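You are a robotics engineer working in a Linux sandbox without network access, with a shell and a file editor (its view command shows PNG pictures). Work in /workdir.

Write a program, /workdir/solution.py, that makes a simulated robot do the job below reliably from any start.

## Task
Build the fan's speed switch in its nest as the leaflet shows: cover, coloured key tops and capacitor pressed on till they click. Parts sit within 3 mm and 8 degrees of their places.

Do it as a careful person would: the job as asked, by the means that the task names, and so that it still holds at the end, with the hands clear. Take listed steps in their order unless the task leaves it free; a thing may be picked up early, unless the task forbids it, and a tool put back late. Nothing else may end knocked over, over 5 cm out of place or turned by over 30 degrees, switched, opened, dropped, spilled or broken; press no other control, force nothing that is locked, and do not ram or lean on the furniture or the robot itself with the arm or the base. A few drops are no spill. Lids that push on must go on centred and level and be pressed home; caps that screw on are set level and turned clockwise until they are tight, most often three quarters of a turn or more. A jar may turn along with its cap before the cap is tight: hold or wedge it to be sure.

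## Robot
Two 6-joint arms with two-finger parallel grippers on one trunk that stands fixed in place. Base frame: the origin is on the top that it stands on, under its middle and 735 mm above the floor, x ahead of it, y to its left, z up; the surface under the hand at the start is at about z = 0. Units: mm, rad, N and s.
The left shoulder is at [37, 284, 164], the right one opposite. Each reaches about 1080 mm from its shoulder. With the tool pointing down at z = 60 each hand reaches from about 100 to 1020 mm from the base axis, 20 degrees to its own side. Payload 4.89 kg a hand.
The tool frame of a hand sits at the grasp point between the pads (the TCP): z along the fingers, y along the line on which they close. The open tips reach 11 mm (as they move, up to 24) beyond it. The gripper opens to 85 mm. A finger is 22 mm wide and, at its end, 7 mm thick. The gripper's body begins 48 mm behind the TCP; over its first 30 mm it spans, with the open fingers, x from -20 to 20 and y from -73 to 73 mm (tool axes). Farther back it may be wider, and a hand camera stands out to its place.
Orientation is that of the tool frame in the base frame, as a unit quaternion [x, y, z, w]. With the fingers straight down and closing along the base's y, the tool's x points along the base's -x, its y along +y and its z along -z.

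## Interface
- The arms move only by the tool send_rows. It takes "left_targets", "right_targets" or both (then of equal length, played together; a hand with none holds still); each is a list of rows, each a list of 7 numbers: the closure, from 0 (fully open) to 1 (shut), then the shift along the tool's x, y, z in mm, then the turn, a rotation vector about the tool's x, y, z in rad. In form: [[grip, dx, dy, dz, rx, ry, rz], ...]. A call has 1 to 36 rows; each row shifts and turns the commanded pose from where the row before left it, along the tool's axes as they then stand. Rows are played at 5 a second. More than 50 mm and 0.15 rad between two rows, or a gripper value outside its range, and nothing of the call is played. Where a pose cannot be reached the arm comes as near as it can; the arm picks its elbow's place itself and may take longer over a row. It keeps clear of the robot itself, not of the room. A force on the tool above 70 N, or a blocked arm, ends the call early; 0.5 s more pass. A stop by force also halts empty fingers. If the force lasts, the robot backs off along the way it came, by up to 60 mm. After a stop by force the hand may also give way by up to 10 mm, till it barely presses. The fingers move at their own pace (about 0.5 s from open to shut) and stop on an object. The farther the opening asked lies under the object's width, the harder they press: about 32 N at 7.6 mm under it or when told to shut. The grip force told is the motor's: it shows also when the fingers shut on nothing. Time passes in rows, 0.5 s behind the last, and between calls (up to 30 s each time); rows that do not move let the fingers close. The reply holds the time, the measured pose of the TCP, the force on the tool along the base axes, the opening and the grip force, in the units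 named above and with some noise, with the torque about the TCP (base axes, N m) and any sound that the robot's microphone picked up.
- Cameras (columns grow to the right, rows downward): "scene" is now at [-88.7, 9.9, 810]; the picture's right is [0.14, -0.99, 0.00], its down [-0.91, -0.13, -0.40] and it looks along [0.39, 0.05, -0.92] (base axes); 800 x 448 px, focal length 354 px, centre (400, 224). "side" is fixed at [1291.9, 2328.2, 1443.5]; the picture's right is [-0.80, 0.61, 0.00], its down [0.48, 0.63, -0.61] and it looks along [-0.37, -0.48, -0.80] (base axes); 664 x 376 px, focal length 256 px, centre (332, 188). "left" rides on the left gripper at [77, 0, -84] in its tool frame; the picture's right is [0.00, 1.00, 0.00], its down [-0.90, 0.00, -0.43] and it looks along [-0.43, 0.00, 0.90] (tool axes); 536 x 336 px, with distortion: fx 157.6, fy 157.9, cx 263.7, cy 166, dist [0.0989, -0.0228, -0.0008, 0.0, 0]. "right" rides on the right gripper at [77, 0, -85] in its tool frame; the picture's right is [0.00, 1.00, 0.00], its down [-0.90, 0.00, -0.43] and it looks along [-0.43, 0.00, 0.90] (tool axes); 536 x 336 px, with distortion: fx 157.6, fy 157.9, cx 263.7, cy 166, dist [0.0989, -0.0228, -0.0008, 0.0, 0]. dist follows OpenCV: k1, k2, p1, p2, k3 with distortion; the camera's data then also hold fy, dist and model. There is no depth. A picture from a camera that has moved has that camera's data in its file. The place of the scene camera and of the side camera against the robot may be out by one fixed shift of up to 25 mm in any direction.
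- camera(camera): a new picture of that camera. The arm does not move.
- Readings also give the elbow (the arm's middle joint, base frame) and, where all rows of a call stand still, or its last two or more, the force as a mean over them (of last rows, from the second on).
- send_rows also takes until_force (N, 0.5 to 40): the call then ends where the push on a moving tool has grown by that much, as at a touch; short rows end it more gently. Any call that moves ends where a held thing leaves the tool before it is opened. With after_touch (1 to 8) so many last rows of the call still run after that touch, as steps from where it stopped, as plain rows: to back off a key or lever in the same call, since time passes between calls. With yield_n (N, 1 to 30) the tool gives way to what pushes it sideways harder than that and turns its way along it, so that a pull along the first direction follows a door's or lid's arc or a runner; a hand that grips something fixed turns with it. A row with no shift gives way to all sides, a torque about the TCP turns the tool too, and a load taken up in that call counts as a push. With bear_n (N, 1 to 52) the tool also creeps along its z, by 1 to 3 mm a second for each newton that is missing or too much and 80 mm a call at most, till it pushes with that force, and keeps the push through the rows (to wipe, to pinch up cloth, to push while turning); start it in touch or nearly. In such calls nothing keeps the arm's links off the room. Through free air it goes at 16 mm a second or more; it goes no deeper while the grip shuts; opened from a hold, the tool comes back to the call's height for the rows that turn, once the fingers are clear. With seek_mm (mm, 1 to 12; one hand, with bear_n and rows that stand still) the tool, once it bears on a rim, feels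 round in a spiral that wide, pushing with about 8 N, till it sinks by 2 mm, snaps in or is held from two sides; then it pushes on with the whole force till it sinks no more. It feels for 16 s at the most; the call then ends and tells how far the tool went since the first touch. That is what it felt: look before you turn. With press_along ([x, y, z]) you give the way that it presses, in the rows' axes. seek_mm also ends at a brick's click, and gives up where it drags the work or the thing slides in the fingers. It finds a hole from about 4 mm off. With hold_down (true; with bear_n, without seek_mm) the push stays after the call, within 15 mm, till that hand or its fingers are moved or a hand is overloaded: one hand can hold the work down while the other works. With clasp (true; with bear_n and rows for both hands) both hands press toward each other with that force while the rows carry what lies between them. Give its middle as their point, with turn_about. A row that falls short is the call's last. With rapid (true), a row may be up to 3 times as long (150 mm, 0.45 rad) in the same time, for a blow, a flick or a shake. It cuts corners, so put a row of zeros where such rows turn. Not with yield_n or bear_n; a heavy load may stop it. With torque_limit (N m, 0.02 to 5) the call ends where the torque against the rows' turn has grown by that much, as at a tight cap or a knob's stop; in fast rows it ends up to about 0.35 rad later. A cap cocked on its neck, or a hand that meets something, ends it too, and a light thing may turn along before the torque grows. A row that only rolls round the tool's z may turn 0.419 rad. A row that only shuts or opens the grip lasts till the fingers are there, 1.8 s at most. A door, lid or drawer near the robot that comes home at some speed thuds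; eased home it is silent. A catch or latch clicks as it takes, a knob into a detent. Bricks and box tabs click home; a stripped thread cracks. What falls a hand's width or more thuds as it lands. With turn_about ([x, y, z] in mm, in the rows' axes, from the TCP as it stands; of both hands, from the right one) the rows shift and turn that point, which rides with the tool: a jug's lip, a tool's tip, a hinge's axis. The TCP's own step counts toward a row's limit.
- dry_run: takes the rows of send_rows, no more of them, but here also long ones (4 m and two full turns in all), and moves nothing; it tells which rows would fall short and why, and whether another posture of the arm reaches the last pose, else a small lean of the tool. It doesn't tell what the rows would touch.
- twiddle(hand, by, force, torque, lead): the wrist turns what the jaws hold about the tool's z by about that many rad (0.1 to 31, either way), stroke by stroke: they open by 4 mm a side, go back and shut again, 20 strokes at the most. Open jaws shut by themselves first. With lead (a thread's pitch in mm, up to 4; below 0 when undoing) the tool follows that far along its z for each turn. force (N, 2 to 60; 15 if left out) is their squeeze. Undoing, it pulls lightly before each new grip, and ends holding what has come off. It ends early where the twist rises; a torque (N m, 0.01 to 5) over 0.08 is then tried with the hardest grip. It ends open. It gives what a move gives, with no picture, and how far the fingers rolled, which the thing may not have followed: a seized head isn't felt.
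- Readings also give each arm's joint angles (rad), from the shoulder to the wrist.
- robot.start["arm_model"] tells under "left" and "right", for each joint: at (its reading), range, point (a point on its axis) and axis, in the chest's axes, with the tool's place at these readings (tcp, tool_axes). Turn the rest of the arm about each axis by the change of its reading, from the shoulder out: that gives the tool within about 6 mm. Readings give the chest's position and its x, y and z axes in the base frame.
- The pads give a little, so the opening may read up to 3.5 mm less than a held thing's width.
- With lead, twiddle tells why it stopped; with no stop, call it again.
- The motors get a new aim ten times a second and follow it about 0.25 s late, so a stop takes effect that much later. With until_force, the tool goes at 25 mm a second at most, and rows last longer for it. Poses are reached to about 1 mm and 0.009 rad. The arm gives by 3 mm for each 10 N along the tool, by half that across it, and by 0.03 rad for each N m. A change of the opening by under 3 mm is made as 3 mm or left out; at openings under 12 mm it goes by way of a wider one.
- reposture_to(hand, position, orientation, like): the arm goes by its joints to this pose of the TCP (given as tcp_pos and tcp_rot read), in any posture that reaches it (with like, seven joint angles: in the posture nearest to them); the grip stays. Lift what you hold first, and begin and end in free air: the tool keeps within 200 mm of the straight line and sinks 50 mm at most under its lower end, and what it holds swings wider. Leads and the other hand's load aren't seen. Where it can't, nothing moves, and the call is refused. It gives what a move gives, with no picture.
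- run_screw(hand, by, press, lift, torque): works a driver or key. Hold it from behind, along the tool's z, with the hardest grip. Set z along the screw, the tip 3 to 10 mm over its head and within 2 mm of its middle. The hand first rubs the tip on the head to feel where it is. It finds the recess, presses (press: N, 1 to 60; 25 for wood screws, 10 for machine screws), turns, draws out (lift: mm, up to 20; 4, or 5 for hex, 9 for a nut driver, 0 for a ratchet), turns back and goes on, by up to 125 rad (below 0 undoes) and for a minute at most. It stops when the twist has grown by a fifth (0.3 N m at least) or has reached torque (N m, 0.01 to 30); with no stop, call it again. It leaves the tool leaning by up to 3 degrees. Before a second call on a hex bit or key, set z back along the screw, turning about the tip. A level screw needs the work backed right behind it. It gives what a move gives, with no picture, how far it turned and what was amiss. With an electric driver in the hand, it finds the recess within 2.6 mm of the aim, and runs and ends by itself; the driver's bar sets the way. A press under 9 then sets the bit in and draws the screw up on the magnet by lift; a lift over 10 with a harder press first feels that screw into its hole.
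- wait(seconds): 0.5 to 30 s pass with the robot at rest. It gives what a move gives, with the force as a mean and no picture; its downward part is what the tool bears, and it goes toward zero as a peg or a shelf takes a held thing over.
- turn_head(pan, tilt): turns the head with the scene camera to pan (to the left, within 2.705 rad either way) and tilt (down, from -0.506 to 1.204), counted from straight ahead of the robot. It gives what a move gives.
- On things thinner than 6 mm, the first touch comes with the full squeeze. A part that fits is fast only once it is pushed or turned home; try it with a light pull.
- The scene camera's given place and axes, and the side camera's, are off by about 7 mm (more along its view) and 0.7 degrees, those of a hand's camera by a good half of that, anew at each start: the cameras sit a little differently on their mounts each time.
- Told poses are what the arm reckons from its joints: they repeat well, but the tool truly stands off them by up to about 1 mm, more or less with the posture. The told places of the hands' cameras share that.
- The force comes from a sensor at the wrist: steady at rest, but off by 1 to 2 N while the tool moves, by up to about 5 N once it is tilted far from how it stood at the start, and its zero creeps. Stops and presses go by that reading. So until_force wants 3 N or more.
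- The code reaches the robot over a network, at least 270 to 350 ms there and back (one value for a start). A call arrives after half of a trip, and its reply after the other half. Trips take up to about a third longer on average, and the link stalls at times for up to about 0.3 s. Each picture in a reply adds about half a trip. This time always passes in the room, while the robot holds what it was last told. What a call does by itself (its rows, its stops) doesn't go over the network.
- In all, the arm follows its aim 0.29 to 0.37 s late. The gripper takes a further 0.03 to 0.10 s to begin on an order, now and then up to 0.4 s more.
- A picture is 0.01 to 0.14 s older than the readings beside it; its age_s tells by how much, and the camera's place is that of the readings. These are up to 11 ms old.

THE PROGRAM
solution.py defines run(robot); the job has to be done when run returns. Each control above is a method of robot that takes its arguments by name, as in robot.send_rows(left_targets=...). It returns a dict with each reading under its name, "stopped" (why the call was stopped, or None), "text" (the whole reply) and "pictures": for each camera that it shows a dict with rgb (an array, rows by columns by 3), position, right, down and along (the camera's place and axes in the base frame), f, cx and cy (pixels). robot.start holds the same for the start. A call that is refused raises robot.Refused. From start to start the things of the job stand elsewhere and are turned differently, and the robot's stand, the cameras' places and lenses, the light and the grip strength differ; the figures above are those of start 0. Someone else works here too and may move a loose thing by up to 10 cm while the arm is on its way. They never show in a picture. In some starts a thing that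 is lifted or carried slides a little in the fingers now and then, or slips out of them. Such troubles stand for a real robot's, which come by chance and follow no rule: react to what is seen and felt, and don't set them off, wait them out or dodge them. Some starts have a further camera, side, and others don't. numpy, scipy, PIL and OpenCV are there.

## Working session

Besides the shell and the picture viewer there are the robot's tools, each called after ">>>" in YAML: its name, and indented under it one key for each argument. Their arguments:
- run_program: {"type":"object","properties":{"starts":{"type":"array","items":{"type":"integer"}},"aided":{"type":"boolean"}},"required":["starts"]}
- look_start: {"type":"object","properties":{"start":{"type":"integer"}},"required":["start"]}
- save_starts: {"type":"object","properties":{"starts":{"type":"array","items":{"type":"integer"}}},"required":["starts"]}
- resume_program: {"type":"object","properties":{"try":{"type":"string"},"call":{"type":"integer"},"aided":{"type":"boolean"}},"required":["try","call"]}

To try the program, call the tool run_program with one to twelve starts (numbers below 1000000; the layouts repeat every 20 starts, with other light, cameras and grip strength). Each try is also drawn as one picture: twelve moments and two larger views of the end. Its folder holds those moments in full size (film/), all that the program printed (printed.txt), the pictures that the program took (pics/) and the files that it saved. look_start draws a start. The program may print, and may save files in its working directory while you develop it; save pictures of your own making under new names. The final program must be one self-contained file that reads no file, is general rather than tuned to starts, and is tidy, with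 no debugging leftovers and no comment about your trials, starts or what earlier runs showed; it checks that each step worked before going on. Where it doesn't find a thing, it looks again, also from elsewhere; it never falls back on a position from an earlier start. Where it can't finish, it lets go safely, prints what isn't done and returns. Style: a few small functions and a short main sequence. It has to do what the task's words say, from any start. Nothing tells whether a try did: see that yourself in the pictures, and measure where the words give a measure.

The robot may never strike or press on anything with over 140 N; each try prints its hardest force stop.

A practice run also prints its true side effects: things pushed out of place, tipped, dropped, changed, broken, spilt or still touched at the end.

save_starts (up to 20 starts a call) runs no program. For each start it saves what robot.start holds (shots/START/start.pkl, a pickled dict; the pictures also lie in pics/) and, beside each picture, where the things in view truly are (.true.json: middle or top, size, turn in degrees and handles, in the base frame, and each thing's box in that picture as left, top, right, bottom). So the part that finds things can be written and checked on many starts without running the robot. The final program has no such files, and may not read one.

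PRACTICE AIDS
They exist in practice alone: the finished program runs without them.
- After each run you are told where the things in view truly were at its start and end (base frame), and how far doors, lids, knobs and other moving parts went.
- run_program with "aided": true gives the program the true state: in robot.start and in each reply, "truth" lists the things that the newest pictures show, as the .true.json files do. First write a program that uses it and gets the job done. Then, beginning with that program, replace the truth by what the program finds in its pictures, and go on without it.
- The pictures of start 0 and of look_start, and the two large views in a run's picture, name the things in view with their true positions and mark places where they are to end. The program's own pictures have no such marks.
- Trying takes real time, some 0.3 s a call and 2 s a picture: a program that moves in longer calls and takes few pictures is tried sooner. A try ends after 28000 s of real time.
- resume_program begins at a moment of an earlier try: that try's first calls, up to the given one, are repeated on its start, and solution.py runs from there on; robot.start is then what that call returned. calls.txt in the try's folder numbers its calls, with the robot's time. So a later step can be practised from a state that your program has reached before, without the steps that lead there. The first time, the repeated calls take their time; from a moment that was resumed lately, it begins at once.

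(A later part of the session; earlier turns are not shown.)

>>> run_program:
  starts: [102,104,106,110,115,100,103,112,107,101,109,114]
  aided: true

```text
start 102: the program ran to its end; ended at 439 s after 230 calls; force stops 0; side effects: none; picture: runs/021_start102/film.png
truly, at the start (base frame, mm): latch bar middle [380.0, 190.0, 19.0], turned -90.0 degrees; contact strip middle [325.0, 190.0, 19.0], turned -90.0 degrees; key plunger middle [204.0, -249.0, 29.0], turned 4.0 degrees; key plunger middle [249.0, -243.0, 29.0], turned -168.0 degrees; key plunger middle [129.0, -165.0, 17.0], turned 94.0 degrees; red key top middle [451.0, -22.0, 19.0], turned -164.0 degrees; white key top middle [373.0, -100.0, 19.0], turned -52.0 degrees; yellow key top middle [294.0, -268.0, 19.0], turned 113.0 degrees; green key top middle [306.0, -390.0, 19.0], turned 63.0 degrees; switch cover middle [346.0, -255.0, 25.0], turned -91.0 degrees; run capacitor middle [408.0, 320.0, 20.0], turned -127.0 degrees; speed switch leaflet middle [582.0, 0.0, 133.0], turned -90.0 degrees
truly, at the end (base frame, mm): latch bar middle [380.0, 190.0, 19.0], turned -90.0 degrees; contact strip middle [296.0, 0.0, 24.0], turned -90.0 degrees; key plunger middle [204.0, -249.0, 29.0], turned 4.0 degrees; key plunger middle [249.0, -243.0, 29.0], turned -168.0 degrees; key plunger middle [129.0, -165.0, 17.0], turned 94.0 degrees; red key top middle [451.0, -22.0, 19.0], turned -164.0 degrees; white key top middle [373.0, -100.0, 19.0], turned -52.0 degrees; yellow key top middle [294.0, -268.0, 19.0], turned 113.0 degrees; green key top middle [306.0, -390.0, 19.0], turned 63.0 degrees; switch cover middle [346.0, -255.0, 25.0], turned -91.0 degrees; run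 capacitor middle [408.0, 320.0, 20.0], turned -127.0 degrees
Stopped, as the latch bar is nowhere to be seen. Not fitted: latch bar, spring, spring, spring, spring, plunger, plunger, plunger, plunger, cover, red key top, white key top, yellow key top, green key top, capacitor
real 1231 s

start 104: the program ran to its end; ended at 525 s after 318 calls; force stops 0; side effects: ks spring0 is still touched; picture: runs/021_start104/film.png
truly, at the start (base frame, mm): latch bar middle [430.0, 190.0, 19.0], turned -90.0 degrees; contact strip middle [375.0, 190.0, 19.0], turned -90.0 degrees; key spring middle [250.0, 345.0, 24.0], turned 94.0 degrees; key plunger middle [297.0, -231.0, 29.0], turned 97.0 degrees; key spring middle [224.0, 254.0, 24.0], turned -125.0 degrees; key plunger middle [308.0, -284.0, 29.0], turned -153.0 degrees; key spring middle [306.0, 161.0, 24.0], turned 163.0 degrees; key plunger middle [233.0, -193.0, 29.0], turned -65.0 degrees; key plunger middle [164.0, -346.0, 7.0], turned -94.0 degrees; red key top middle [387.0, -198.0, 19.0], turned 34.0 degrees; white key top middle [488.0, -89.0, 19.0], turned 74.0 degrees; yellow key top middle [352.0, -238.0, 19.0], turned -176.0 degrees; green key top middle [375.0, -350.0, 19.0], turned -54.0 degrees; switch cover middle [473.0, -254.0, 25.0], turned -178.0 degrees; run capacitor middle [348.0, 408.0, 20.0], turned 92.0 degrees; speed switch leaflet middle [632.0, 0.0, 133.0], turned -90.0 degrees
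truly, at the end (base frame, mm): latch bar middle [374.0, 0.0, 24.0], turned -90.0 degrees; contact strip middle [345.0, 0.0, 24.0], turned -90.0 degrees; key spring middle [399.0, 400.0, 259.0], turned 77.0 degrees; key plunger middle [297.0, -231.0, 29.0], turned 97.0 degrees; key spring middle [360.0, -12.0, 29.0], turned -124.0 degrees; key plunger middle [308.0, -284.0, 29.0], turned -154.0 degrees; key spring middle [360.0, 36.0, 29.0], turned 160.0 degrees; key plunger middle [233.0, -193.0, 29.0], turned -65.0 degrees; key spring middle [360.0, 12.0, 29.0], turned -178.0 degrees; red key top middle [387.0, -198.0, 19.0], turned 34.0 degrees; white key top middle [488.0, -89.0, 19.0], turned 74.0 degrees; yellow key top middle [352.0, -238.0, 19.0], turned -176.0 degrees; green key top middle [375.0, -350.0, 19.0], turned -54.0 degrees; switch cover middle [473.0, -254.0, 25.0], turned -178.0 degrees; run capacitor middle [348.0, 408.0, 20.0], turned 92.0 degrees
Stopped, as there is no room to put the spring down. Not fitted: spring, plunger, plunger, plunger, plunger, cover, red key top, white key top, yellow key top, green key top, capacitor
real 1214 s

start 106: the program ran to its end; ended at 984 s after 905 calls; force stops 0; side effects: none; picture: runs/021_start106/film.png
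truly, at the start (base frame, mm): latch bar middle [380.0, 140.0, 19.0], turned -90.0 degrees; contact strip middle [325.0, 140.0, 19.0], turned -90.0 degrees; key plunger middle [141.0, -191.0, 17.0], turned -167.0 degrees; red key top middle [396.0, -175.0, 19.0], turned 159.0 degrees; white key top middle [417.0, -6.0, 19.0], turned 142.0 degrees; yellow key top middle [327.0, -424.0, 19.0], turned -91.0 degrees; switch cover middle [385.0, -340.0, 25.0], turned 110.0 degrees; run capacitor middle [400.0, 241.0, 20.0], turned -27.0 degrees; speed switch leaflet middle [582.0, -50.0, 133.0], turned -90.0 degrees; speed switch board middle [310.0, -50.0, 11.0], turned -90.0 degrees; switch housing middle [310.0, -70.0, 29.0], turned -90.0 degrees
truly, at the end (base frame, mm): key plunger middle [310.0, -62.0, 48.0], turned 176.0 degrees; key plunger middle [311.0, -38.0, 48.0], turned 40.0 degrees; key plunger middle [310.0, -14.0, 48.0], turned -167.0 degrees; key plunger middle [310.0, -86.0, 48.0], turned -163.0 degrees; red key top middle [310.0, -14.0, 64.0], turned 159.0 degrees; white key top middle [311.0, -38.0, 64.0], turned 141.0 degrees; yellow key top middle [310.0, -62.0, 64.0], turned -62.0 degrees; green key top middle [291.0, -436.0, 19.0], turned -49.0 degrees; switch cover middle [310.0, -50.0, 35.0], turned -90.0 degrees; run capacitor middle [400.0, 241.0, 20.0], turned -30.0 degrees; switch housing middle [310.0, -70.0, 29.0], turned -90.0 degrees; speed switch leaflet middle [582.0, -50.0, 133.0], turned -90.0 degrees
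Stopped, as cap. Not fitted: green key top, capacitor
real 2053 s

start 110: the program ran to its end; ended at 481 s after 245 calls; force stops 0; side effects: none; picture: runs/021_start110/film.png
truly, at the start (base frame, mm): latch bar middle [430.0, 240.0, 19.0], turned -90.0 degrees; contact strip middle [375.0, 240.0, 19.0], turned -90.0 degrees; key plunger middle [184.0, -149.0, 17.0], turned 151.0 degrees; key plunger middle [170.0, -178.0, 7.0], turned 57.0 degrees; key plunger middle [265.0, -105.0, 29.0], turned -2.0 degrees; key plunger middle [218.0, -295.0, 29.0], turned 53.0 degrees; red key top middle [457.0, -44.0, 19.0], turned -146.0 degrees; white key top middle [385.0, -102.0, 19.0], turned 76.0 degrees; yellow key top middle [364.0, -254.0, 19.0], turned -61.0 degrees; green key top middle [370.0, -317.0, 19.0], turned -126.0 degrees; switch cover middle [450.0, -183.0, 25.0], turned 76.0 degrees; run capacitor middle [334.0, 350.0, 20.0], turned 151.0 degrees; speed switch leaflet middle [632.0, 50.0, 133.0], turned -90.0 degrees; switch housing middle [360.0, 30.0, 29.0], turned -90.0 degrees; speed switch board middle [360.0, 50.0, 11.0], turned -90.0 degrees
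truly, at the end (base frame, mm): latch bar middle [429.0, 240.0, 19.0], turned -90.0 degrees; contact strip middle [346.0, 49.0, 24.0], turned -90.0 degrees; key plunger middle [184.0, -149.0, 17.0], turned 151.0 degrees; key plunger middle [170.0, -178.0, 7.0], turned 57.0 degrees; key plunger middle [265.0, -105.0, 29.0], turned -2.0 degrees; key spring middle [283.0, 276.0, 24.0], turned 92.0 degrees; key plunger middle [218.0, -295.0, 29.0], turned 53.0 degrees; red key top middle [457.0, -44.0, 19.0], turned -146.0 degrees; white key top middle [385.0, -102.0, 19.0], turned 76.0 degrees; yellow key top middle [364.0, -254.0, 19.0], turned -61.0 degrees; green key top middle [370.0, -317.0, 19.0], turned -126.0 degrees; switch cover middle [450.0, -183.0, 25.0], turned 77.0 degrees; run capacitor middle [334.0, 350.0, 20.0], turned 153.0 degrees; speed switch board middle [360.0, 50.0, 11.0], turned -90.0 degrees
Stopped, as the latch bar is nowhere to be seen. Not fitted: latch bar, spring, spring, spring, spring, plunger, plunger, plunger, plunger, cover, red key top, white key top, yellow key top, green key top, capacitor
real 1220 s

start 115: the program ran to its end; ended at 637 s after 384 calls; force stops 0; side effects: ks plunger1 is still touched; picture: runs/021_start115/film.png
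truly, at the start (base frame, mm): latch bar middle [430.0, 140.0, 19.0], turned -90.0 degrees; contact strip middle [375.0, 140.0, 19.0], turned -90.0 degrees; red key top middle [473.0, -179.0, 19.0], turned -77.0 degrees; white key top middle [428.0, -260.0, 19.0], turned 140.0 degrees; yellow key top middle [425.0, -302.0, 19.0], turned -165.0 degrees; green key top middle [383.0, -316.0, 19.0], turned -126.0 degrees; switch cover middle [369.0, -442.0, 25.0], turned -151.0 degrees; speed switch leaflet middle [632.0, -50.0, 133.0], turned -90.0 degrees; speed switch board middle [360.0, -50.0, 11.0], turned -90.0 degrees; switch housing middle [360.0, -70.0, 29.0], turned -90.0 degrees
truly, at the end (base frame, mm): latch bar middle [375.0, -50.0, 24.0], turned -90.0 degrees; contact strip middle [346.0, -50.0, 24.0], turned -90.0 degrees; key spring middle [360.0, -86.0, 29.0], turned 135.0 degrees; key plunger middle [361.0, -14.0, 48.0], turned -76.0 degrees; key spring middle [360.0, -62.0, 29.0], turned 132.0 degrees; key plunger middle [408.0, -400.0, 258.0], turned -179.0 degrees; key spring middle [361.0, -14.0, 29.0], turned 6.0 degrees; key plunger middle [361.0, -38.0, 48.0], turned -93.0 degrees; key spring middle [361.0, -38.0, 29.0], turned 116.0 degrees; key plunger middle [207.0, -329.0, 29.0], turned -19.0 degrees; red key top middle [473.0, -179.0, 19.0], turned -77.0 degrees; white key top middle [428.0, -260.0, 19.0], turned 140.0 degrees; yellow key top middle [425.0, -302.0, 19.0], turned -165.0 degrees; green key top middle [383.0, -316.0, 19.0], turned -126.0 degrees; switch cover middle [369.0, -442.0, 25.0], turned -151.0 degrees; run capacitor middle [381.0, 378.0, 16.0], turned 90.0 degrees
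Stopped, as there is no room to put the plunger down. Not fitted: plunger, plunger, cover, red key top, white key top, yellow key top, green key top, capacitor
real 1397 s

start 100: the program ran to its end; ended at 1189 s after 677 calls; force stops 0; side effects: none; picture: runs/021_start100/film.png
truly, at the start (base frame, mm): latch bar middle [380.0, 190.0, 19.0], turned -90.0 degrees; contact strip middle [325.0, 190.0, 19.0], turned -90.0 degrees; red key top middle [459.0, -2.0, 19.0], turned -1.0 degrees; white key top middle [374.0, -89.0, 19.0], turned 12.0 degrees; yellow key top middle [402.0, -308.0, 19.0], turned -100.0 degrees; green key top middle [461.0, -220.0, 19.0], turned -9.0 degrees; switch cover middle [341.0, -296.0, 25.0], turned 78.0 degrees; run capacitor middle [392.0, 305.0, 20.0], turned 9.0 degrees; speed switch leaflet middle [586.0, -13.0, 133.0], turned -89.0 degrees; switch housing middle [310.0, -20.0, 29.0], turned -90.0 degrees; speed switch board middle [310.0, 0.0, 11.0], turned -90.0 degrees
truly, at the end (base frame, mm): latch bar middle [325.0, 1.0, 24.0], turned -90.0 degrees; contact strip middle [296.0, 0.0, 24.0], turned -90.0 degrees; key plunger middle [310.0, 37.0, 48.0], turned 89.0 degrees; key plunger middle [310.0, 12.0, 48.0], turned 117.0 degrees; key plunger middle [310.0, -35.0, 48.0], turned -172.0 degrees; red key top middle [310.0, 37.0, 64.0], turned -75.0 degrees; white key top middle [310.0, 12.0, 64.0], turned 16.0 degrees; yellow key top middle [310.0, -12.0, 64.0], turned -101.0 degrees; green key top middle [310.0, -35.0, 64.0], turned 82.0 degrees; switch cover middle [310.0, 0.0, 35.0], turned -90.0 degrees; run capacitor middle [310.0, -83.0, 37.0], turned -90.0 degrees
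real 2432 s

start 103: the program ran to its end; ended at 444 s after 230 calls; force stops 0; side effects: none; picture: runs/021_start103/film.png
truly, at the start (base frame, mm): latch bar middle [380.0, 190.0, 19.0], turned -90.0 degrees; contact strip middle [325.0, 190.0, 19.0], turned -90.0 degrees; red key top middle [404.0, -51.0, 19.0], turned -139.0 degrees; white key top middle [451.0, -33.0, 19.0], turned -55.0 degrees; switch cover middle [385.0, -220.0, 25.0], turned -90.0 degrees; speed switch leaflet middle [582.0, 0.0, 133.0], turned -90.0 degrees
truly, at the end (base frame, mm): latch bar middle [380.0, 190.0, 19.0], turned -90.0 degrees; contact strip middle [296.0, 0.0, 24.0], turned -90.0 degrees; key plunger middle [240.0, -126.0, 29.0], turned 6.0 degrees; key plunger middle [223.0, -357.0, 29.0], turned -173.0 degrees; red key top middle [404.0, -51.0, 19.0], turned -139.0 degrees; white key top middle [451.0, -33.0, 19.0], turned -55.0 degrees; yellow key top middle [341.0, -377.0, 19.0], turned 134.0 degrees; green key top middle [316.0, -261.0, 19.0], turned 150.0 degrees; switch cover middle [385.0, -220.0, 25.0], turned -90.0 degrees; run capacitor middle [324.0, 392.0, 20.0], turned -37.0 degrees
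Stopped, as the latch bar is nowhere to be seen. Not fitted: latch bar, spring, spring, spring, spring, plunger, plunger, plunger, plunger, cover, red key top, white key top, yellow key top, green key top, capacitor
real 1228 s

start 112: the program ran to its end; ended at 883 s after 550 calls; force stops 0; side effects: none; picture: runs/021_start112/film.png
truly, at the start (base frame, mm): latch bar middle [430.0, 140.0, 19.0], turned -90.0 degrees; contact strip middle [375.0, 140.0, 19.0], turned -90.0 degrees; key plunger middle [286.0, -412.0, 29.0], turned -154.0 degrees; key plunger middle [202.0, -233.0, 29.0], turned 47.0 degrees; key plunger middle [280.0, -198.0, 29.0], turned 42.0 degrees; key spring middle [291.0, 122.0, 24.0], turned -50.0 degrees; key plunger middle [201.0, -382.0, 29.0], turned 106.0 degrees; red key top middle [496.0, -200.0, 19.0], turned 76.0 degrees; white key top middle [445.0, -151.0, 19.0], turned 52.0 degrees; yellow key top middle [483.0, -284.0, 19.0], turned 3.0 degrees; green key top middle [363.0, -295.0, 19.0], turned 21.0 degrees; switch cover middle [448.0, -387.0, 25.0], turned -131.0 degrees; run capacitor middle [505.0, 200.0, 20.0], turned -40.0 degrees; speed switch leaflet middle [634.0, -69.0, 133.0], turned -90.0 degrees; speed switch board middle [360.0, -50.0, 11.0], turned -90.0 degrees; switch housing middle [360.0, -70.0, 29.0], turned -90.0 degrees
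truly, at the end (base frame, mm): key plunger middle [360.0, -37.0, 48.0], turned 47.0 degrees; key plunger middle [360.0, -13.0, 48.0], turned 42.0 degrees; red key top middle [360.0, -13.0, 64.0], turned 76.0 degrees; white key top middle [360.0, -37.0, 64.0], turned 51.0 degrees; yellow key top middle [359.0, -62.0, 64.0], turned 4.0 degrees; green key top middle [360.0, -86.0, 64.0], turned 22.0 degrees; switch cover middle [360.0, -50.0, 35.0], turned -90.0 degrees; run capacitor middle [360.0, -132.0, 37.0], turned -90.0 degrees; switch housing middle [360.0, -70.0, 29.0], turned -90.0 degrees; speed switch board middle [360.0, -50.0, 11.0], turned -90.0 degrees
real 1854 s

start 107: the program ran to its end; ended at 533 s after 257 calls; force stops 0; side effects: none; picture: runs/021_start107/film.png
truly, at the start (base frame, mm): latch bar middle [430.0, 140.0, 19.0], turned -90.0 degrees; contact strip middle [375.0, 140.0, 19.0], turned -90.0 degrees; key plunger middle [281.0, -317.0, 29.0], turned 112.0 degrees; key plunger middle [224.0, -244.0, 29.0], turned -82.0 degrees; key plunger middle [298.0, -387.0, 29.0], turned -15.0 degrees; red key top middle [414.0, -268.0, 19.0], turned 155.0 degrees; white key top middle [464.0, -120.0, 19.0], turned -50.0 degrees; yellow key top middle [345.0, -300.0, 19.0], turned -90.0 degrees; green key top middle [486.0, -279.0, 19.0], turned 163.0 degrees; switch cover middle [464.0, -370.0, 25.0], turned 38.0 degrees; run capacitor middle [425.0, 303.0, 20.0], turned -28.0 degrees; speed switch leaflet middle [632.0, -51.0, 133.0], turned -90.0 degrees; speed switch board middle [360.0, -50.0, 11.0], turned -90.0 degrees; switch housing middle [360.0, -70.0, 29.0], turned -90.0 degrees
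truly, at the end (base frame, mm): latch bar middle [430.0, 140.0, 19.0], turned -90.0 degrees; contact strip middle [346.0, -50.0, 24.0], turned -90.0 degrees; key plunger middle [281.0, -317.0, 29.0], turned 112.0 degrees; key plunger middle [224.0, -244.0, 29.0], turned -82.0 degrees; key spring middle [243.0, 165.0, 24.0], turned -95.0 degrees; key plunger middle [298.0, -387.0, 29.0], turned -15.0 degrees; key plunger middle [227.0, -419.0, 29.0], turned 160.0 degrees; red key top middle [414.0, -268.0, 19.0], turned 155.0 degrees; white key top middle [464.0, -120.0, 19.0], turned -50.0 degrees; yellow key top middle [345.0, -300.0, 19.0], turned -90.0 degrees; green key top middle [486.0, -279.0, 19.0], turned 163.0 degrees; switch cover middle [464.0, -370.0, 25.0], turned 38.0 degrees; run capacitor middle [425.0, 303.0, 20.0], turned -29.0 degrees; switch housing middle [360.0, -70.0, 29.0], turned -90.0 degrees; speed switch board middle [360.0, -50.0, 11.0], turned -90.0 degrees
Stopped, as the latch bar is nowhere to be seen. Not fitted: latch bar, spring, spring, spring, spring, plunger, plunger, plunger, plunger, cover, red key top, white key top, yellow key top, green key top, capacitor
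real 1323 s

start 101: the program ran to its end; ended at 1138 s after 653 calls; force stops 0; side effects: none; picture: runs/021_start101/film.png
truly, at the start (base frame, mm): latch bar middle [430.0, 240.0, 19.0], turned -90.0 degrees; contact strip middle [375.0, 240.0, 19.0], turned -90.0 degrees; key plunger middle [185.0, -163.0, 17.0], turned 104.0 degrees; key plunger middle [295.0, -219.0, 29.0], turned -168.0 degrees; key plunger middle [241.0, -199.0, 29.0], turned -132.0 degrees; key plunger middle [277.0, -325.0, 29.0], turned -105.0 degrees; red key top middle [337.0, 226.0, 19.0], turned 101.0 degrees; white key top middle [496.0, 36.0, 19.0], turned 3.0 degrees; yellow key top middle [416.0, -313.0, 19.0], turned 13.0 degrees; green key top middle [357.0, -265.0, 19.0], turned 37.0 degrees; switch cover middle [462.0, -214.0, 25.0], turned -47.0 degrees; run capacitor middle [410.0, 433.0, 20.0], turned 95.0 degrees; speed switch leaflet middle [632.0, 50.0, 133.0], turned -90.0 degrees; speed switch board middle [360.0, 50.0, 11.0], turned -90.0 degrees
truly, at the end (base frame, mm): key plunger middle [360.0, 85.0, 48.0], turned 104.0 degrees; key plunger middle [359.0, 61.0, 48.0], turned -131.0 degrees; key plunger middle [359.0, 13.0, 48.0], turned -105.0 degrees; red key top middle [360.0, 85.0, 64.0], turned 102.0 degrees; white key top middle [359.0, 61.0, 64.0], turned 4.0 degrees; yellow key top middle [360.0, 38.0, 64.0], turned 14.0 degrees; green key top middle [359.0, 13.0, 64.0], turned 37.0 degrees; switch cover middle [360.0, 49.0, 35.0], turned -90.0 degrees; run capacitor middle [360.0, -33.0, 36.0], turned -90.0 degrees; speed switch board middle [360.0, 50.0, 11.0], turned -90.0 degrees
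real 2499 s

start 109: the program ran to its end; ended at 1509 s after 872 calls; force stops 0; side effects: none; picture: runs/021_start109/film.png
truly, at the start (base frame, mm): latch bar middle [430.0, 140.0, 19.0], turned -90.0 degrees; contact strip middle [375.0, 140.0, 19.0], turned -90.0 degrees; key plunger middle [232.0, -177.0, 29.0], turned -173.0 degrees; key plunger middle [303.0, -140.0, 29.0], turned -76.0 degrees; key plunger middle [309.0, -225.0, 29.0], turned 119.0 degrees; red key top middle [480.0, -113.0, 19.0], turned -96.0 degrees; white key top middle [353.0, -186.0, 19.0], turned 75.0 degrees; yellow key top middle [331.0, -399.0, 19.0], turned 0.0 degrees; green key top middle [483.0, -340.0, 19.0], turned 83.0 degrees; switch cover middle [423.0, -349.0, 25.0], turned -77.0 degrees; run capacitor middle [418.0, 349.0, 20.0], turned 8.0 degrees; speed switch leaflet middle [632.0, -50.0, 133.0], turned -90.0 degrees; speed switch board middle [360.0, -50.0, 11.0], turned -90.0 degrees; switch housing middle [360.0, -70.0, 29.0], turned -90.0 degrees
truly, at the end (base frame, mm): latch bar middle [375.0, -64.0, 26.0], turned -90.0 degrees; key plunger middle [361.0, -52.0, 50.0], turned -174.0 degrees; key plunger middle [360.0, -28.0, 49.0], turned -77.0 degrees; key plunger middle [361.0, -100.0, 52.0], turned 104.0 degrees; red key top middle [360.0, -27.0, 64.0], turned -99.0 degrees; white key top middle [361.0, -51.0, 65.0], turned 73.0 degrees; yellow key top middle [360.0, -75.0, 67.0], turned 2.0 degrees; green key top middle [361.0, -99.0, 68.0], turned 58.0 degrees; switch cover middle [360.0, -65.0, 38.0], turned -89.0 degrees; run capacitor middle [360.0, -129.0, 39.0], turned -89.0 degrees; switch housing middle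 [361.0, -85.0, 32.0], turned -89.0 degrees; speed switch board middle [360.0, -50.0, 11.0], turned -90.0 degrees
Stopped, as the capacitor is nowhere to be seen. Not fitted: capacitor
real 3512 s

start 114: the program ran to its end; ended at 698 s after 904 calls; force stops 0; side effects: none; picture: runs/021_start114/film.png
truly, at the start (base frame, mm): latch bar middle [430.0, 240.0, 19.0], turned -90.0 degrees; contact strip middle [375.0, 240.0, 19.0], turned -90.0 degrees; key plunger middle [302.0, -45.0, 29.0], turned 38.0 degrees; key spring middle [294.0, 276.0, 24.0], turned 87.0 degrees; red key top middle [452.0, -49.0, 19.0], turned 59.0 degrees; white key top middle [451.0, -119.0, 19.0], turned -64.0 degrees; yellow key top middle [410.0, -319.0, 19.0], turned 52.0 degrees; green key top middle [373.0, -276.0, 19.0], turned -172.0 degrees; switch cover middle [466.0, -255.0, 25.0], turned -10.0 degrees; run capacitor middle [338.0, 301.0, 20.0], turned -163.0 degrees; speed switch leaflet middle [636.0, 66.0, 133.0], turned -91.0 degrees; switch housing middle [360.0, 30.0, 29.0], turned -90.0 degrees; speed switch board middle [360.0, 50.0, 11.0], turned -90.0 degrees
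truly, at the end (base frame, mm): latch bar middle [374.0, 50.0, 24.0], turned -90.0 degrees; contact strip middle [345.0, 50.0, 24.0], turned -90.0 degrees; key spring middle [360.0, 38.0, 29.0], turned 48.0 degrees; key plunger middle [302.0, -45.0, 29.0], turned 38.0 degrees; key spring middle [360.0, 62.0, 29.0], turned 154.0 degrees; key plunger middle [240.0, -206.0, 29.0], turned -72.0 degrees; key spring middle [360.0, 86.0, 29.0], turned 87.0 degrees; key plunger middle [235.0, -73.0, 29.0], turned 75.0 degrees; key plunger middle [249.0, -324.0, 29.0], turned -92.0 degrees; red key top middle [452.0, -49.0, 19.0], turned 59.0 degrees; white key top middle [451.0, -119.0, 19.0], turned -64.0 degrees; yellow key top middle [410.0, -319.0, 19.0], turned 52.0 degrees; green key top middle [373.0, -276.0, 19.0], turned -172.0 degrees; switch cover middle [466.0, -255.0, 25.0], turned -10.0 degrees; run capacitor middle [338.0, 301.0, 20.0], turned -162.0 degrees; speed switch board middle [360.0, 50.0, 11.0], turned -90.0 degrees
Stopped, as cap. Not fitted: spring, plunger, plunger, plunger, plunger, cover, red key top, white key top, yellow key top, green key top, capacitor
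real 1601 s
```

```bash
cd /workdir
for s in 102 103 107 110; do echo == $s; grep "seed" runs/021_start$s/log.txt | grep -i "latch" | cut -c1-175 | head -4; grep "survey" runs/021_start$s/log.txt | grep -o "('latch[^)]*)"; done; for s in 104 115; do echo == $s; ./lg runs/021_start$s | grep -v "no reach" | tail -6; grep -c "no reach" runs/021_start$s/log.txt;  done
```

```text
== 102
[108 147s]     seed [379.8 171.7] n 4 [('latch ', 0, 0.65), ('spring', 90, 0.56), ('spring', 0, 0.53)] [380.  183.2  18.6] 0 d 0.49 L -0.29
[108 147s]     seed [379.6 178.7] n 4 [('latch ', 0, 0.65), ('spring', 90, 0.56), ('spring', 0, 0.53)] [380.2 182.9  18.6] 0 d 0.49 L -0.30
[108 147s]     seed [379.6 191.6] n 4 [('latch ', 0, 0.65), ('spring', 90, 0.56), ('spring', 0, 0.52)] [380.2 182.2  18.6] 0 d 0.49 L -0.29
[108 147s]     seed [383.3 182.5] n 4 [('latch ', 0, 0.65), ('spring', 90, 0.56), ('spring', 0, 0.53)] [380.  182.7  18.6] 0 d 0.49 L -0.29
== 103
[108 150s]     seed [378.8 164.4] n 4 [('latch ', 0, 0.71), ('spring', 90, 0.64), ('spring', 0, 0.49)] [379.3 188.7  18.5] 0 d 0.55 L -0.29
[108 150s]     seed [379.1 194.7] n 3 [('latch ', 0, 0.74), ('spring', 90, 0.64), ('spring', 0, 0.54)] [379.4 184.7  18.5] 0 d 0.56 L -0.30
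[108 150s]     seed [ 91.  -10.8] n 4 [('latch ', 0, -0.16), ('plunge', 102, -0.19), ('spring', 90, -0.19)] [53.8 12.4  6.5] 40 d 0.14 L -0.05
[115 189s]     seed [384.7 216. ] n 2 [('latch ', 0, 0.66), ('spring', 90, 0.64), ('spring', 0, 0.6)] [381.1 190.7  18.6] 0 d 0.36 L -0.30
('latch ', 0, 379, 185)
== 107
[108 157s]     seed [429.  150.6] n 3 [('latch ', 0, 0.8), ('spring', 0, 0.74), ('spring', 90, 0.71)] [430.4 141.4  17.8] 1 d 0.72 L -0.17
[108 157s]     seed [ 529.  -149.4] n 2 [('latch ', 0, 0.8), ('capaci', 90, 0.8), ('capaci', 180, 0.77)] [ 538.  -164.9    5.8] 1 d 0.43 L 0.04
[108 157s]     seed [193.6 138. ] n 4 [('spring', 0, -0.29), ('spring', 90, -0.34), ('latch ', 0, -0.34)] [192.2 159.2  10.8] 0 d 0.11 L -0.16
[108 157s]     seed [ 97.5 141.5] n 3 [('spring', 90, -0.04), ('latch ', 0, -0.16), ('plunge', 102, -0.21)] [ 91.8 125.5   3.8] 89 d 0.11 L -0.05
('latch ', 0, 430, 141)
('latch ', 0, 538, -165)
== 110
[108 150s]     seed [431.4 212.9] n 3 [('latch ', 0, 0.79), ('spring', 90, 0.71), ('spring', 0, 0.63)] [430.8 243.   18.5] 0 d 0.64 L -0.16
[108 150s]     seed [530.4 -73.2] n 2 [('capaci', 90, 0.7), ('capaci', 180, 0.7), ('latch ', 0, 0.69)] [539.5 -75.2   7.5] 88 d 0.46 L -0.29
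[108 150s]     seed [ 185.2 -289.8] n 3 [('white ', 90, -0.13), ('spring', 0, -0.13), ('latch ', 0, -0.16)] [ 176.9 -289.2    9. ] 169 d 0.10 L 0.05
[115 188s]     seed [435.3 263.7] n 2 [('latch ', 0, 0.68), ('spring', 90, 0.63), ('spring', 0, 0.6)] [431.7 241.5  18.3] 0 d 0.37 L -0.27
('latch ', 0, 431, 243)
== 104
[296 486s]   in hand v59 off [0.2 0.9 0.6] yaw -124.0 tilt 0 gap 10.1
[298 493s]     down [0. 0.] left [-0.1 -0.  -0.2] F [0.1 0.4 1.5]
[298 493s]   seated [-0.1 -0.  -0.2] click False
[307 504s] spring ('x', 0) [250.5 345.5  23.7] 0.0 l 0.98 ERR [ 0.5  0.5 -0.3] tilt 0
[313 513s]   gripped left [249.4 345.2  16. ] yaw 15 pitch 15 gap 10.1 open 24 F [ 0.  -0.4  0.4]
[316 519s]   END latbar [14  1 24] constr [-15   1  24] keyspr [-50 -19  99] tilt 30 keyplu [ -63 -230   29] keyspr [  0 -11  29] keyplu [ -52 -283   29] keyspr [ 0 37 29
36
== 115
[348 582s] plunger ('y', 102) [ 174.8 -296.7    6.4] 171.7 l 0.94 ERR [ 0.8  0.3 -0.6] tilt 102
[360 596s]   gripped right [ 177.6 -299.    10.4] yaw 142 pitch 60 gap 5.9 open 40 F [-3.7  0.   3.1]
[365 603s]   set aside True [259.9 -53.2  21.7] yaw 92 pitch 60 at [ 0.1 -0.5  1.3] gap 5.9
[374 614s] plunger ('y', 102) [259.5 -60.9  18.4] 89.6 l 0.96 ERR [-0.5  0.1 -0.6] tilt 102
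[379 624s]   gripped right [259.5 -71.8  23. ] yaw 90 pitch 67 gap 15.2 open 20 F [-0.7  2.   2.5]
[382 631s]   END latbar [15  0 25] constr [-14   0  25] keyspr [  0 -36  30] keyplu [ 1 36 49] keyspr [  0 -12  30] keyplu [-39 -19 101] tilt 21 keyspr [ 1 36 30] keyplu 
17
```

```bash
cd /workdir; for s in 104 106 114; do echo == $s; grep "no reach" runs/021_start$s/log.txt | sed 's/\[.[a-z]* hand would fall short//' | cut -c1-230 | awk 'NR==1||NR==2||NR%150==0'; done; echo; W=150 K=1 ./lg runs/021_start109 | grep -v "no reach" | head -90
```

```text
== 104
[211 387s]     no reach left [193.  224.7  15.7] -90 0 : row 4 (row 4: the arm would meet the robot's body; short by 3.0 mm and 0.0 rad; no clear posture reaches the last pose from here; it does with the tool turned by [0.0, 0.262
[212 387s]     no reach left [193.  224.7  15.7] 90 0 : row 7 (row 7: the arm would meet the robot's body; short by 3.0 mm and 0.0 rad; no clear posture reaches the last pose from here; it does with the tool turned by [0.0, -0.262
== 106
[288 479s]     no reach right [ 130.8 -297.2    6.3] -0 30 : row 3, 4 (row 3: the arm would meet the robot's body; short by 10.0 mm and 0.175 rad; no clear posture reaches the last pose from here; it does with the tool turned by [
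[289 479s]     no reach right [ 127.9 -297.2    8.6] 0 45 : row 5 (row 5: the arm would meet the robot's body; short by 49.0 mm and 0.0 rad; no clear posture reaches the last pose from here; it does with the tool turned by [-0.192
[673 867s]     no reach right [ 290.7 -436.    13.8] 75 0 : row 5 (row 5: the arm would meet the robot's body; short by 7.0 mm and 0.0 rad; no clear posture reaches the last pose from here; it does with the tool turned by [-0.07, 
[839 943s]     no reach right [ 290.8 -435.9   14.3] 90 0 : row 6 (row 6: the arm would meet the robot's body; short by 7.0 mm and 0.0 rad; no clear posture reaches the last pose from here; it does with the tool turned by [-0.192,
== 114
[173 296s]     no reach left [216.1 269.7  27.6] -90 0 : row 4 (row 4: the arm would meet the robot's body; short by 9.0 mm and 0.0 rad; no clear posture reaches the last pose from here; it does with the tool turned by [0.0, 0.262
[174 296s]     no reach left [216.1 269.7  27.6] 90 0 : row 7 (row 7: the arm would meet the robot's body; short by 8.0 mm and 0.0 rad; no clear posture reaches the last pose from here; it does with the tool turned by [0.0, -0.262
[370 401s]     no reach left [216.4 269.6  19.6] -165 0 : row 7 (row 7: the arm would meet the robot's body; short by 17.0 mm and 0.0 rad; no clear posture reaches the last pose from here; it does with the tool turned by [0.244, 0
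[576 546s]     no reach left [215.9 269.6  27.6] 90 0 : row 7 (row 7: the arm would meet the robot's body; short by 8.0 mm and 0.0 rad; no clear posture reaches the last pose from here; it does with the tool turned by [0.0, -0.262
[735 611s]     no reach right [216.4 269.6  19.6] 165 0 : row 7, 8 (row 7: the arm would meet the other arm; short by 44.0 mm and 0.175 rad; no clear posture reaches the last pose from here; it does with the tool turned by [-0.262

[40 57s] right site [359.7 -50.2  -1.2] -0.04 mount [ 1.1  2.8 -1.1  0.1  0.4 -0.2]
[77 115s] left site [361.  -49.7   0.1] 0.14 mount [ 0.3 -2.7  3.  -0.4 -0.1  0.9]
[108 156s] survey [('cover', 0, 422, -349), ('yellow', 0, 331, -399), ('red ke', 0, 480, -113), ('green ', 0, 482, -340), ('contac', 0, 375, 141), ('p
[115 196s] contact strip ('x', 0) [375.4 139.6  19.1] -0.0 l 0.95 ERR [ 0.4 -0.4  0.1] tilt 0
[119 220s]   gripped left [375.5 140.4  19.1] yaw 90 pitch 0 gap 2.0 open 16 F [ 1.1  0.2 -0.1]
[121 222s]   in hand v35 off [-0.9 -0.1  0.2] yaw -90.0 tilt 0 gap 2.0
[123 233s]     down [0. 0.] left [ 0.  -0.4  0.3] F [ 0.4 -0.7 -0.2]
[123 233s]   seated [ 0.  -0.4  0.3] click False
[164 316s] latch bar ('x', 0) [430.8 139.6  19.1] 0.1 l 0.78 ERR [ 0.8 -0.4  0.1] tilt 0
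[168 328s]   gripped left [430.5 140.5  19.1] yaw 90 pitch 0 gap 2.0 open 16 F [ 0.6 -0.5  0. ]
[170 331s]   in hand v48 off [-1.1  0.  -0.1] yaw -91.0 tilt 0 gap 2.0
[172 335s]     down [0. 0.] left [ 0.1  0.5 28.5] F [-0.3  0.1  0.6]
[174 339s]     probe [375.3 -49.4  51.1] F [0.1 0.9 0.2] T [-12.   1.  -2.]
[175 346s]     down [0. 0.] left [ 0.1 -0.2  0.5] F [-0.3  0.6  0.7]
[175 346s]   seated [ 0.1 -0.2  0.5] click False
[184 359s] spring ('x', 0) [301.5 199.5  24.1] 0.0 l 0.98 ERR [0.5 0.5 0.1] tilt 0
[194 378s]   gripped left [301.5 199.5  28.1] yaw -90 pitch 0 gap 9.9 open 24 F [ 0.6 -0.3 -0.1]
[196 381s]   in hand v51 off [-1.  -0.3 -0.1] yaw 10.0 tilt 0 gap 9.9
[198 384s]     down [0. 0.] left [-0.1 -0.  14. ] F [-1.1  0.1  0.4]
[200 388s]     probe [361.  -14.   45.7] F [0.2 0.7 0.5] T [-9.  9. -1.]
[201 392s]     down [0. 0.] left [0.2 0.1 0.2] F [0.4 0.6 1.2]
[201 392s]   seated [0.2 0.1 0.2] click False
[216 410s] spring ('x', 0) [188.6 174.3  12.1] 0.0 l 0.98 ERR [0.6 0.3 0.1] tilt 0
[226 429s]   gripped left [188.6 174.3  16.1] yaw -90 pitch 0 gap 10.3 open 24 F [ 1.  -1.1  0.1]
[228 432s]   in hand v56 off [-0.4  0.8 -0.8] yaw 140.0 tilt 0 gap 10.3
[230 439s]     down [0. 0.] left [-0.3 -0.4  0.1] F [-0.2 -0.1  0.9]
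[230 439s]   seated [-0.3 -0.4  0.1] click False
[239 451s] spring ('x', 0) [245.9 298.4  24.1] 0.0 l 0.98 ERR [-0.1  0.4  0.1] tilt 0
[245 461s]   gripped left [245.9 298.4  28.1] yaw -90 pitch 0 gap 10.3 open 24 F [ 0.  -0.2  0.2]
[247 464s]   in hand v59 off [-1.1 -0.7 -0.6] yaw 138.0 tilt 1 gap 10.3
[249 471s]     down [0. 0.] left [-0.5 -0.3  0.6] F [-0.1  0.6 -0.1]
[249 471s]   seated [-0.5 -0.3  0.6] click False
[258 483s] spring ('x', 0) [283.4 314.3  24.1] 0.0 l 0.98 ERR [0.4 0.3 0.1] tilt 0
[268 501s]   gripped left [283.4 314.3  28.1] yaw -90 pitch 0 gap 9.7 open 24 F [ 1.1 -0.7  0.1]
[270 505s]   in hand v62 off [-1.   0.3 -0.3] yaw -115.0 tilt 0 gap 9.7
[272 512s]     down [0. 0.] left [-0.7  0.1  0.6] F [-1.1 -0.2  1.1]
[272 512s]   seated [-0.7  0.1  0.6] click False
[281 526s] plunger ('x', 0) [ 302.7 -140.2   27.8] 0.0 l 0.98 ERR [-0.3 -0.2 -1.2] tilt 0
[291 546s]   gripped right [ 302.7 -140.2   27.8] yaw -90 pitch 0 gap 9.9 open 30 F [0.3 0.7 0.4]
[293 549s]   in hand v65 off [0.1 0.2 1.8] yaw -76.0 tilt 1 gap 9.9
[295 555s]     down [0. 0.] left [ 0.3 -0.1 -0.2] F [ 0.3  0.1 -0.3]
[295 555s]   seated [ 0.3 -0.1 -0.2] click False
[304 568s] plunger ('x', 0) [ 232.  -177.2   27.8] 0.0 l 0.98 ERR [-0.  -0.2 -1.2] tilt 0
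[314 588s]   gripped right [ 232.  -177.2   27.8] yaw -90 pitch 0 gap 9.9 open 30 F [-0.2  0.2 -0.1]
[316 591s]   in hand v68 off [ 0.3 -0.8  1.3] yaw -172.0 tilt 1 gap 9.9
[318 595s]     down [0. 0.] left [ 0.1 -0.   9.7] F [ 0.2 -0.4  1.3]
[320 598s]     probe [359.4 -38.7  54.8] F [-0.9 -0.8  0.3] T [ 13. -13.  -2.]
[321 601s]     down [0. 0.] left [ 0.2 -0.  -0.3] F [-0.5 -0.2  0.7]
[321 601s]   seated [ 0.2 -0.  -0.3] click False
[330 614s] plunger ('x', 0) [ 308.8 -225.4   27.8] 0.0 l 0.98 ERR [-0.2 -0.4 -1.2] tilt 0
[340 634s]   gripped right [ 308.8 -225.4   27.8] yaw -90 pitch 0 gap 9.9 open 30 F [0.2 0.6 0. ]
[342 636s]   in hand v71 off [0.7 0.1 1.1] yaw 119.0 tilt 1 gap 9.9
[344 641s]     down [0. 0.] left [1.1 0.2 9.8] F [-0.6  0.4  1.2]
[346 644s]     probe [359.6 -61.9  55.1] F [-0.1  0.   0. ] T [0. 0. 1.]
[347 647s]     down [0. 0.] left [-0.   0.1 -0. ] F [-0.5 -0.2  0.6]
[347 647s]   seated [-0.   0.1 -0. ] click False
[356 660s] plunger ('x', 0) [ 186.4 -337.9   15.8] 0.0 l 0.96 ERR [-0.6  0.1 -1.2] tilt 0
[362 669s]   gripped right [ 178.7 -337.9    8.1] yaw 0 pitch 45 gap 15.2 open 30 F [-0.7  0.7 -0.5]
[366 677s]   set aside True [256.5 -56.8  21.5] yaw 61 pitch 45 at [-0.3 -0.1 -1.7] gap 15.2
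[375 688s] plunger ('x', 0) [260.5 -49.7  27.8] 0.0 l 0.98 ERR [-0.5 -0.7 -1.2] tilt 0
[385 707s]   gripped right [260.5 -49.7  27.8] yaw -90 pitch 0 gap 9.9 open 30 F [-0.5  0.1  0. ]
[387 709s]   in hand v76 off [-0.1  0.7  1.7] yaw 107.0 tilt 1 gap 9.9
[389 716s]     down [0. 0.] left [-0.1 -0.2 -0.4] F [0.1 0.1 2.8]
[389 716s]   seated [-0.1 -0.2 -0.4] click False
[398 728s] cover ('x', 0) [ 422.8 -349.2   24.1] 12.7 l 0.98 ERR [-0.2 -0.2 -0.9] tilt 0
[402 740s]   gripped right [ 422.8 -349.2   23.3] yaw 103 pitch 0 gap 49.9 open 64 F [-0.4 -0.4  0.1]
[404 743s]   in hand v79 off [-0.3  0.9  1.6] yaw -90.0 tilt 0 gap 49.9
[406 748s]     down [0. 0.] left [ 0.5  0.2 23.3] F [-0.2  0.   1.6]
[408 751s]     probe [360.4 -50.8  55.7] F [-0.6  0.2  3.6] T [-17.   6.  -6.]
   ...(11) [428 783s]     probe [359.8 -51.   54.8] F [ 0.3 -0.2  1. ] T [2. 3. 0.]
[429 788s]     down [ 0.  -0.9] left [ 0.1 -0.5  1.2] F [-0.8 -0.8  1.2]
[430 790s]     press [359.9 -50.6  34.2] [-1.2 -0.8  3.4] False
   ...(7) [436 797s]     press [360.1 -50.3  32.8] [-3.5 -2.2 24. ] True
[437 798s]   seated [ 0.5 -0.2 -0.1] click True
[446 810s] red key top ('x', 0) [ 480.  -113.5   17.3] 0.0 l 0.98 ERR [ 0.  -0.5 -1.7] tilt 0
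[456 828s]   gripped right [ 480.  -113.5   13.8] yaw -90 pitch 0 gap 18.7 open 33 F [0.1 0.4 0.7]
[458 831s]   in hand v82 off [ 0.9 -0.2  1.8] yaw -97.0 tilt 0 gap 18.7
[460 836s]     down [0. 0.] left [-0.1  0.3 -0.3] F [-0.1 -0.8 -0.2]
[461 838s]     press [359.9 -13.6  58.7] [-0.3  0.1  3.2] False
   ...(3) [463 840s]     press [360.7 -13.7  57.2] [-0.8  0.   7.3] True
[464 842s]   seated [ 0.5  0.5 -2.1] click True
[473 855s] white key top ('x', 0) [ 352.6 -186.4   17.3] 0.0 l 0.99 ERR [-0.4 -0.4 -1.7] tilt 0
[478 866s]   gripped right [ 352.6 -186.4   13.8] yaw -90 pitch 0 gap 18.7 open 33 F [-0.3  0.4  0. ]
[480 869s]   in hand v85 off [-0.1  0.2  1.5] yaw 75.0 tilt 0 gap 18.7
[482 874s]     down [0. 0.] left [ 1.1 -0.2 -0.2] F [0.4 0.8 1.2]
[483 875s]     press [361.  -38.3  58.5] [-0.4  0.2  4.5] False
   ...(2) [484 877s]     press [360.  -37.9  57.2] [-0.3 -0.2  4.7] True
[485 878s]   seated [ 0.3  0.4 -1.7] click True
[494 890s] yellow key top ('x', 0) [ 330.8 -399.2   17.3] 0.0 l 0.99 ERR [-0.2 -0.2 -1.7] tilt 0
[505 909s]   gripped right [ 330.8 -399.2   13.8] yaw -90 pitch 0 gap 18.7 open 33 F [-0.9  0.3  0.8]
```

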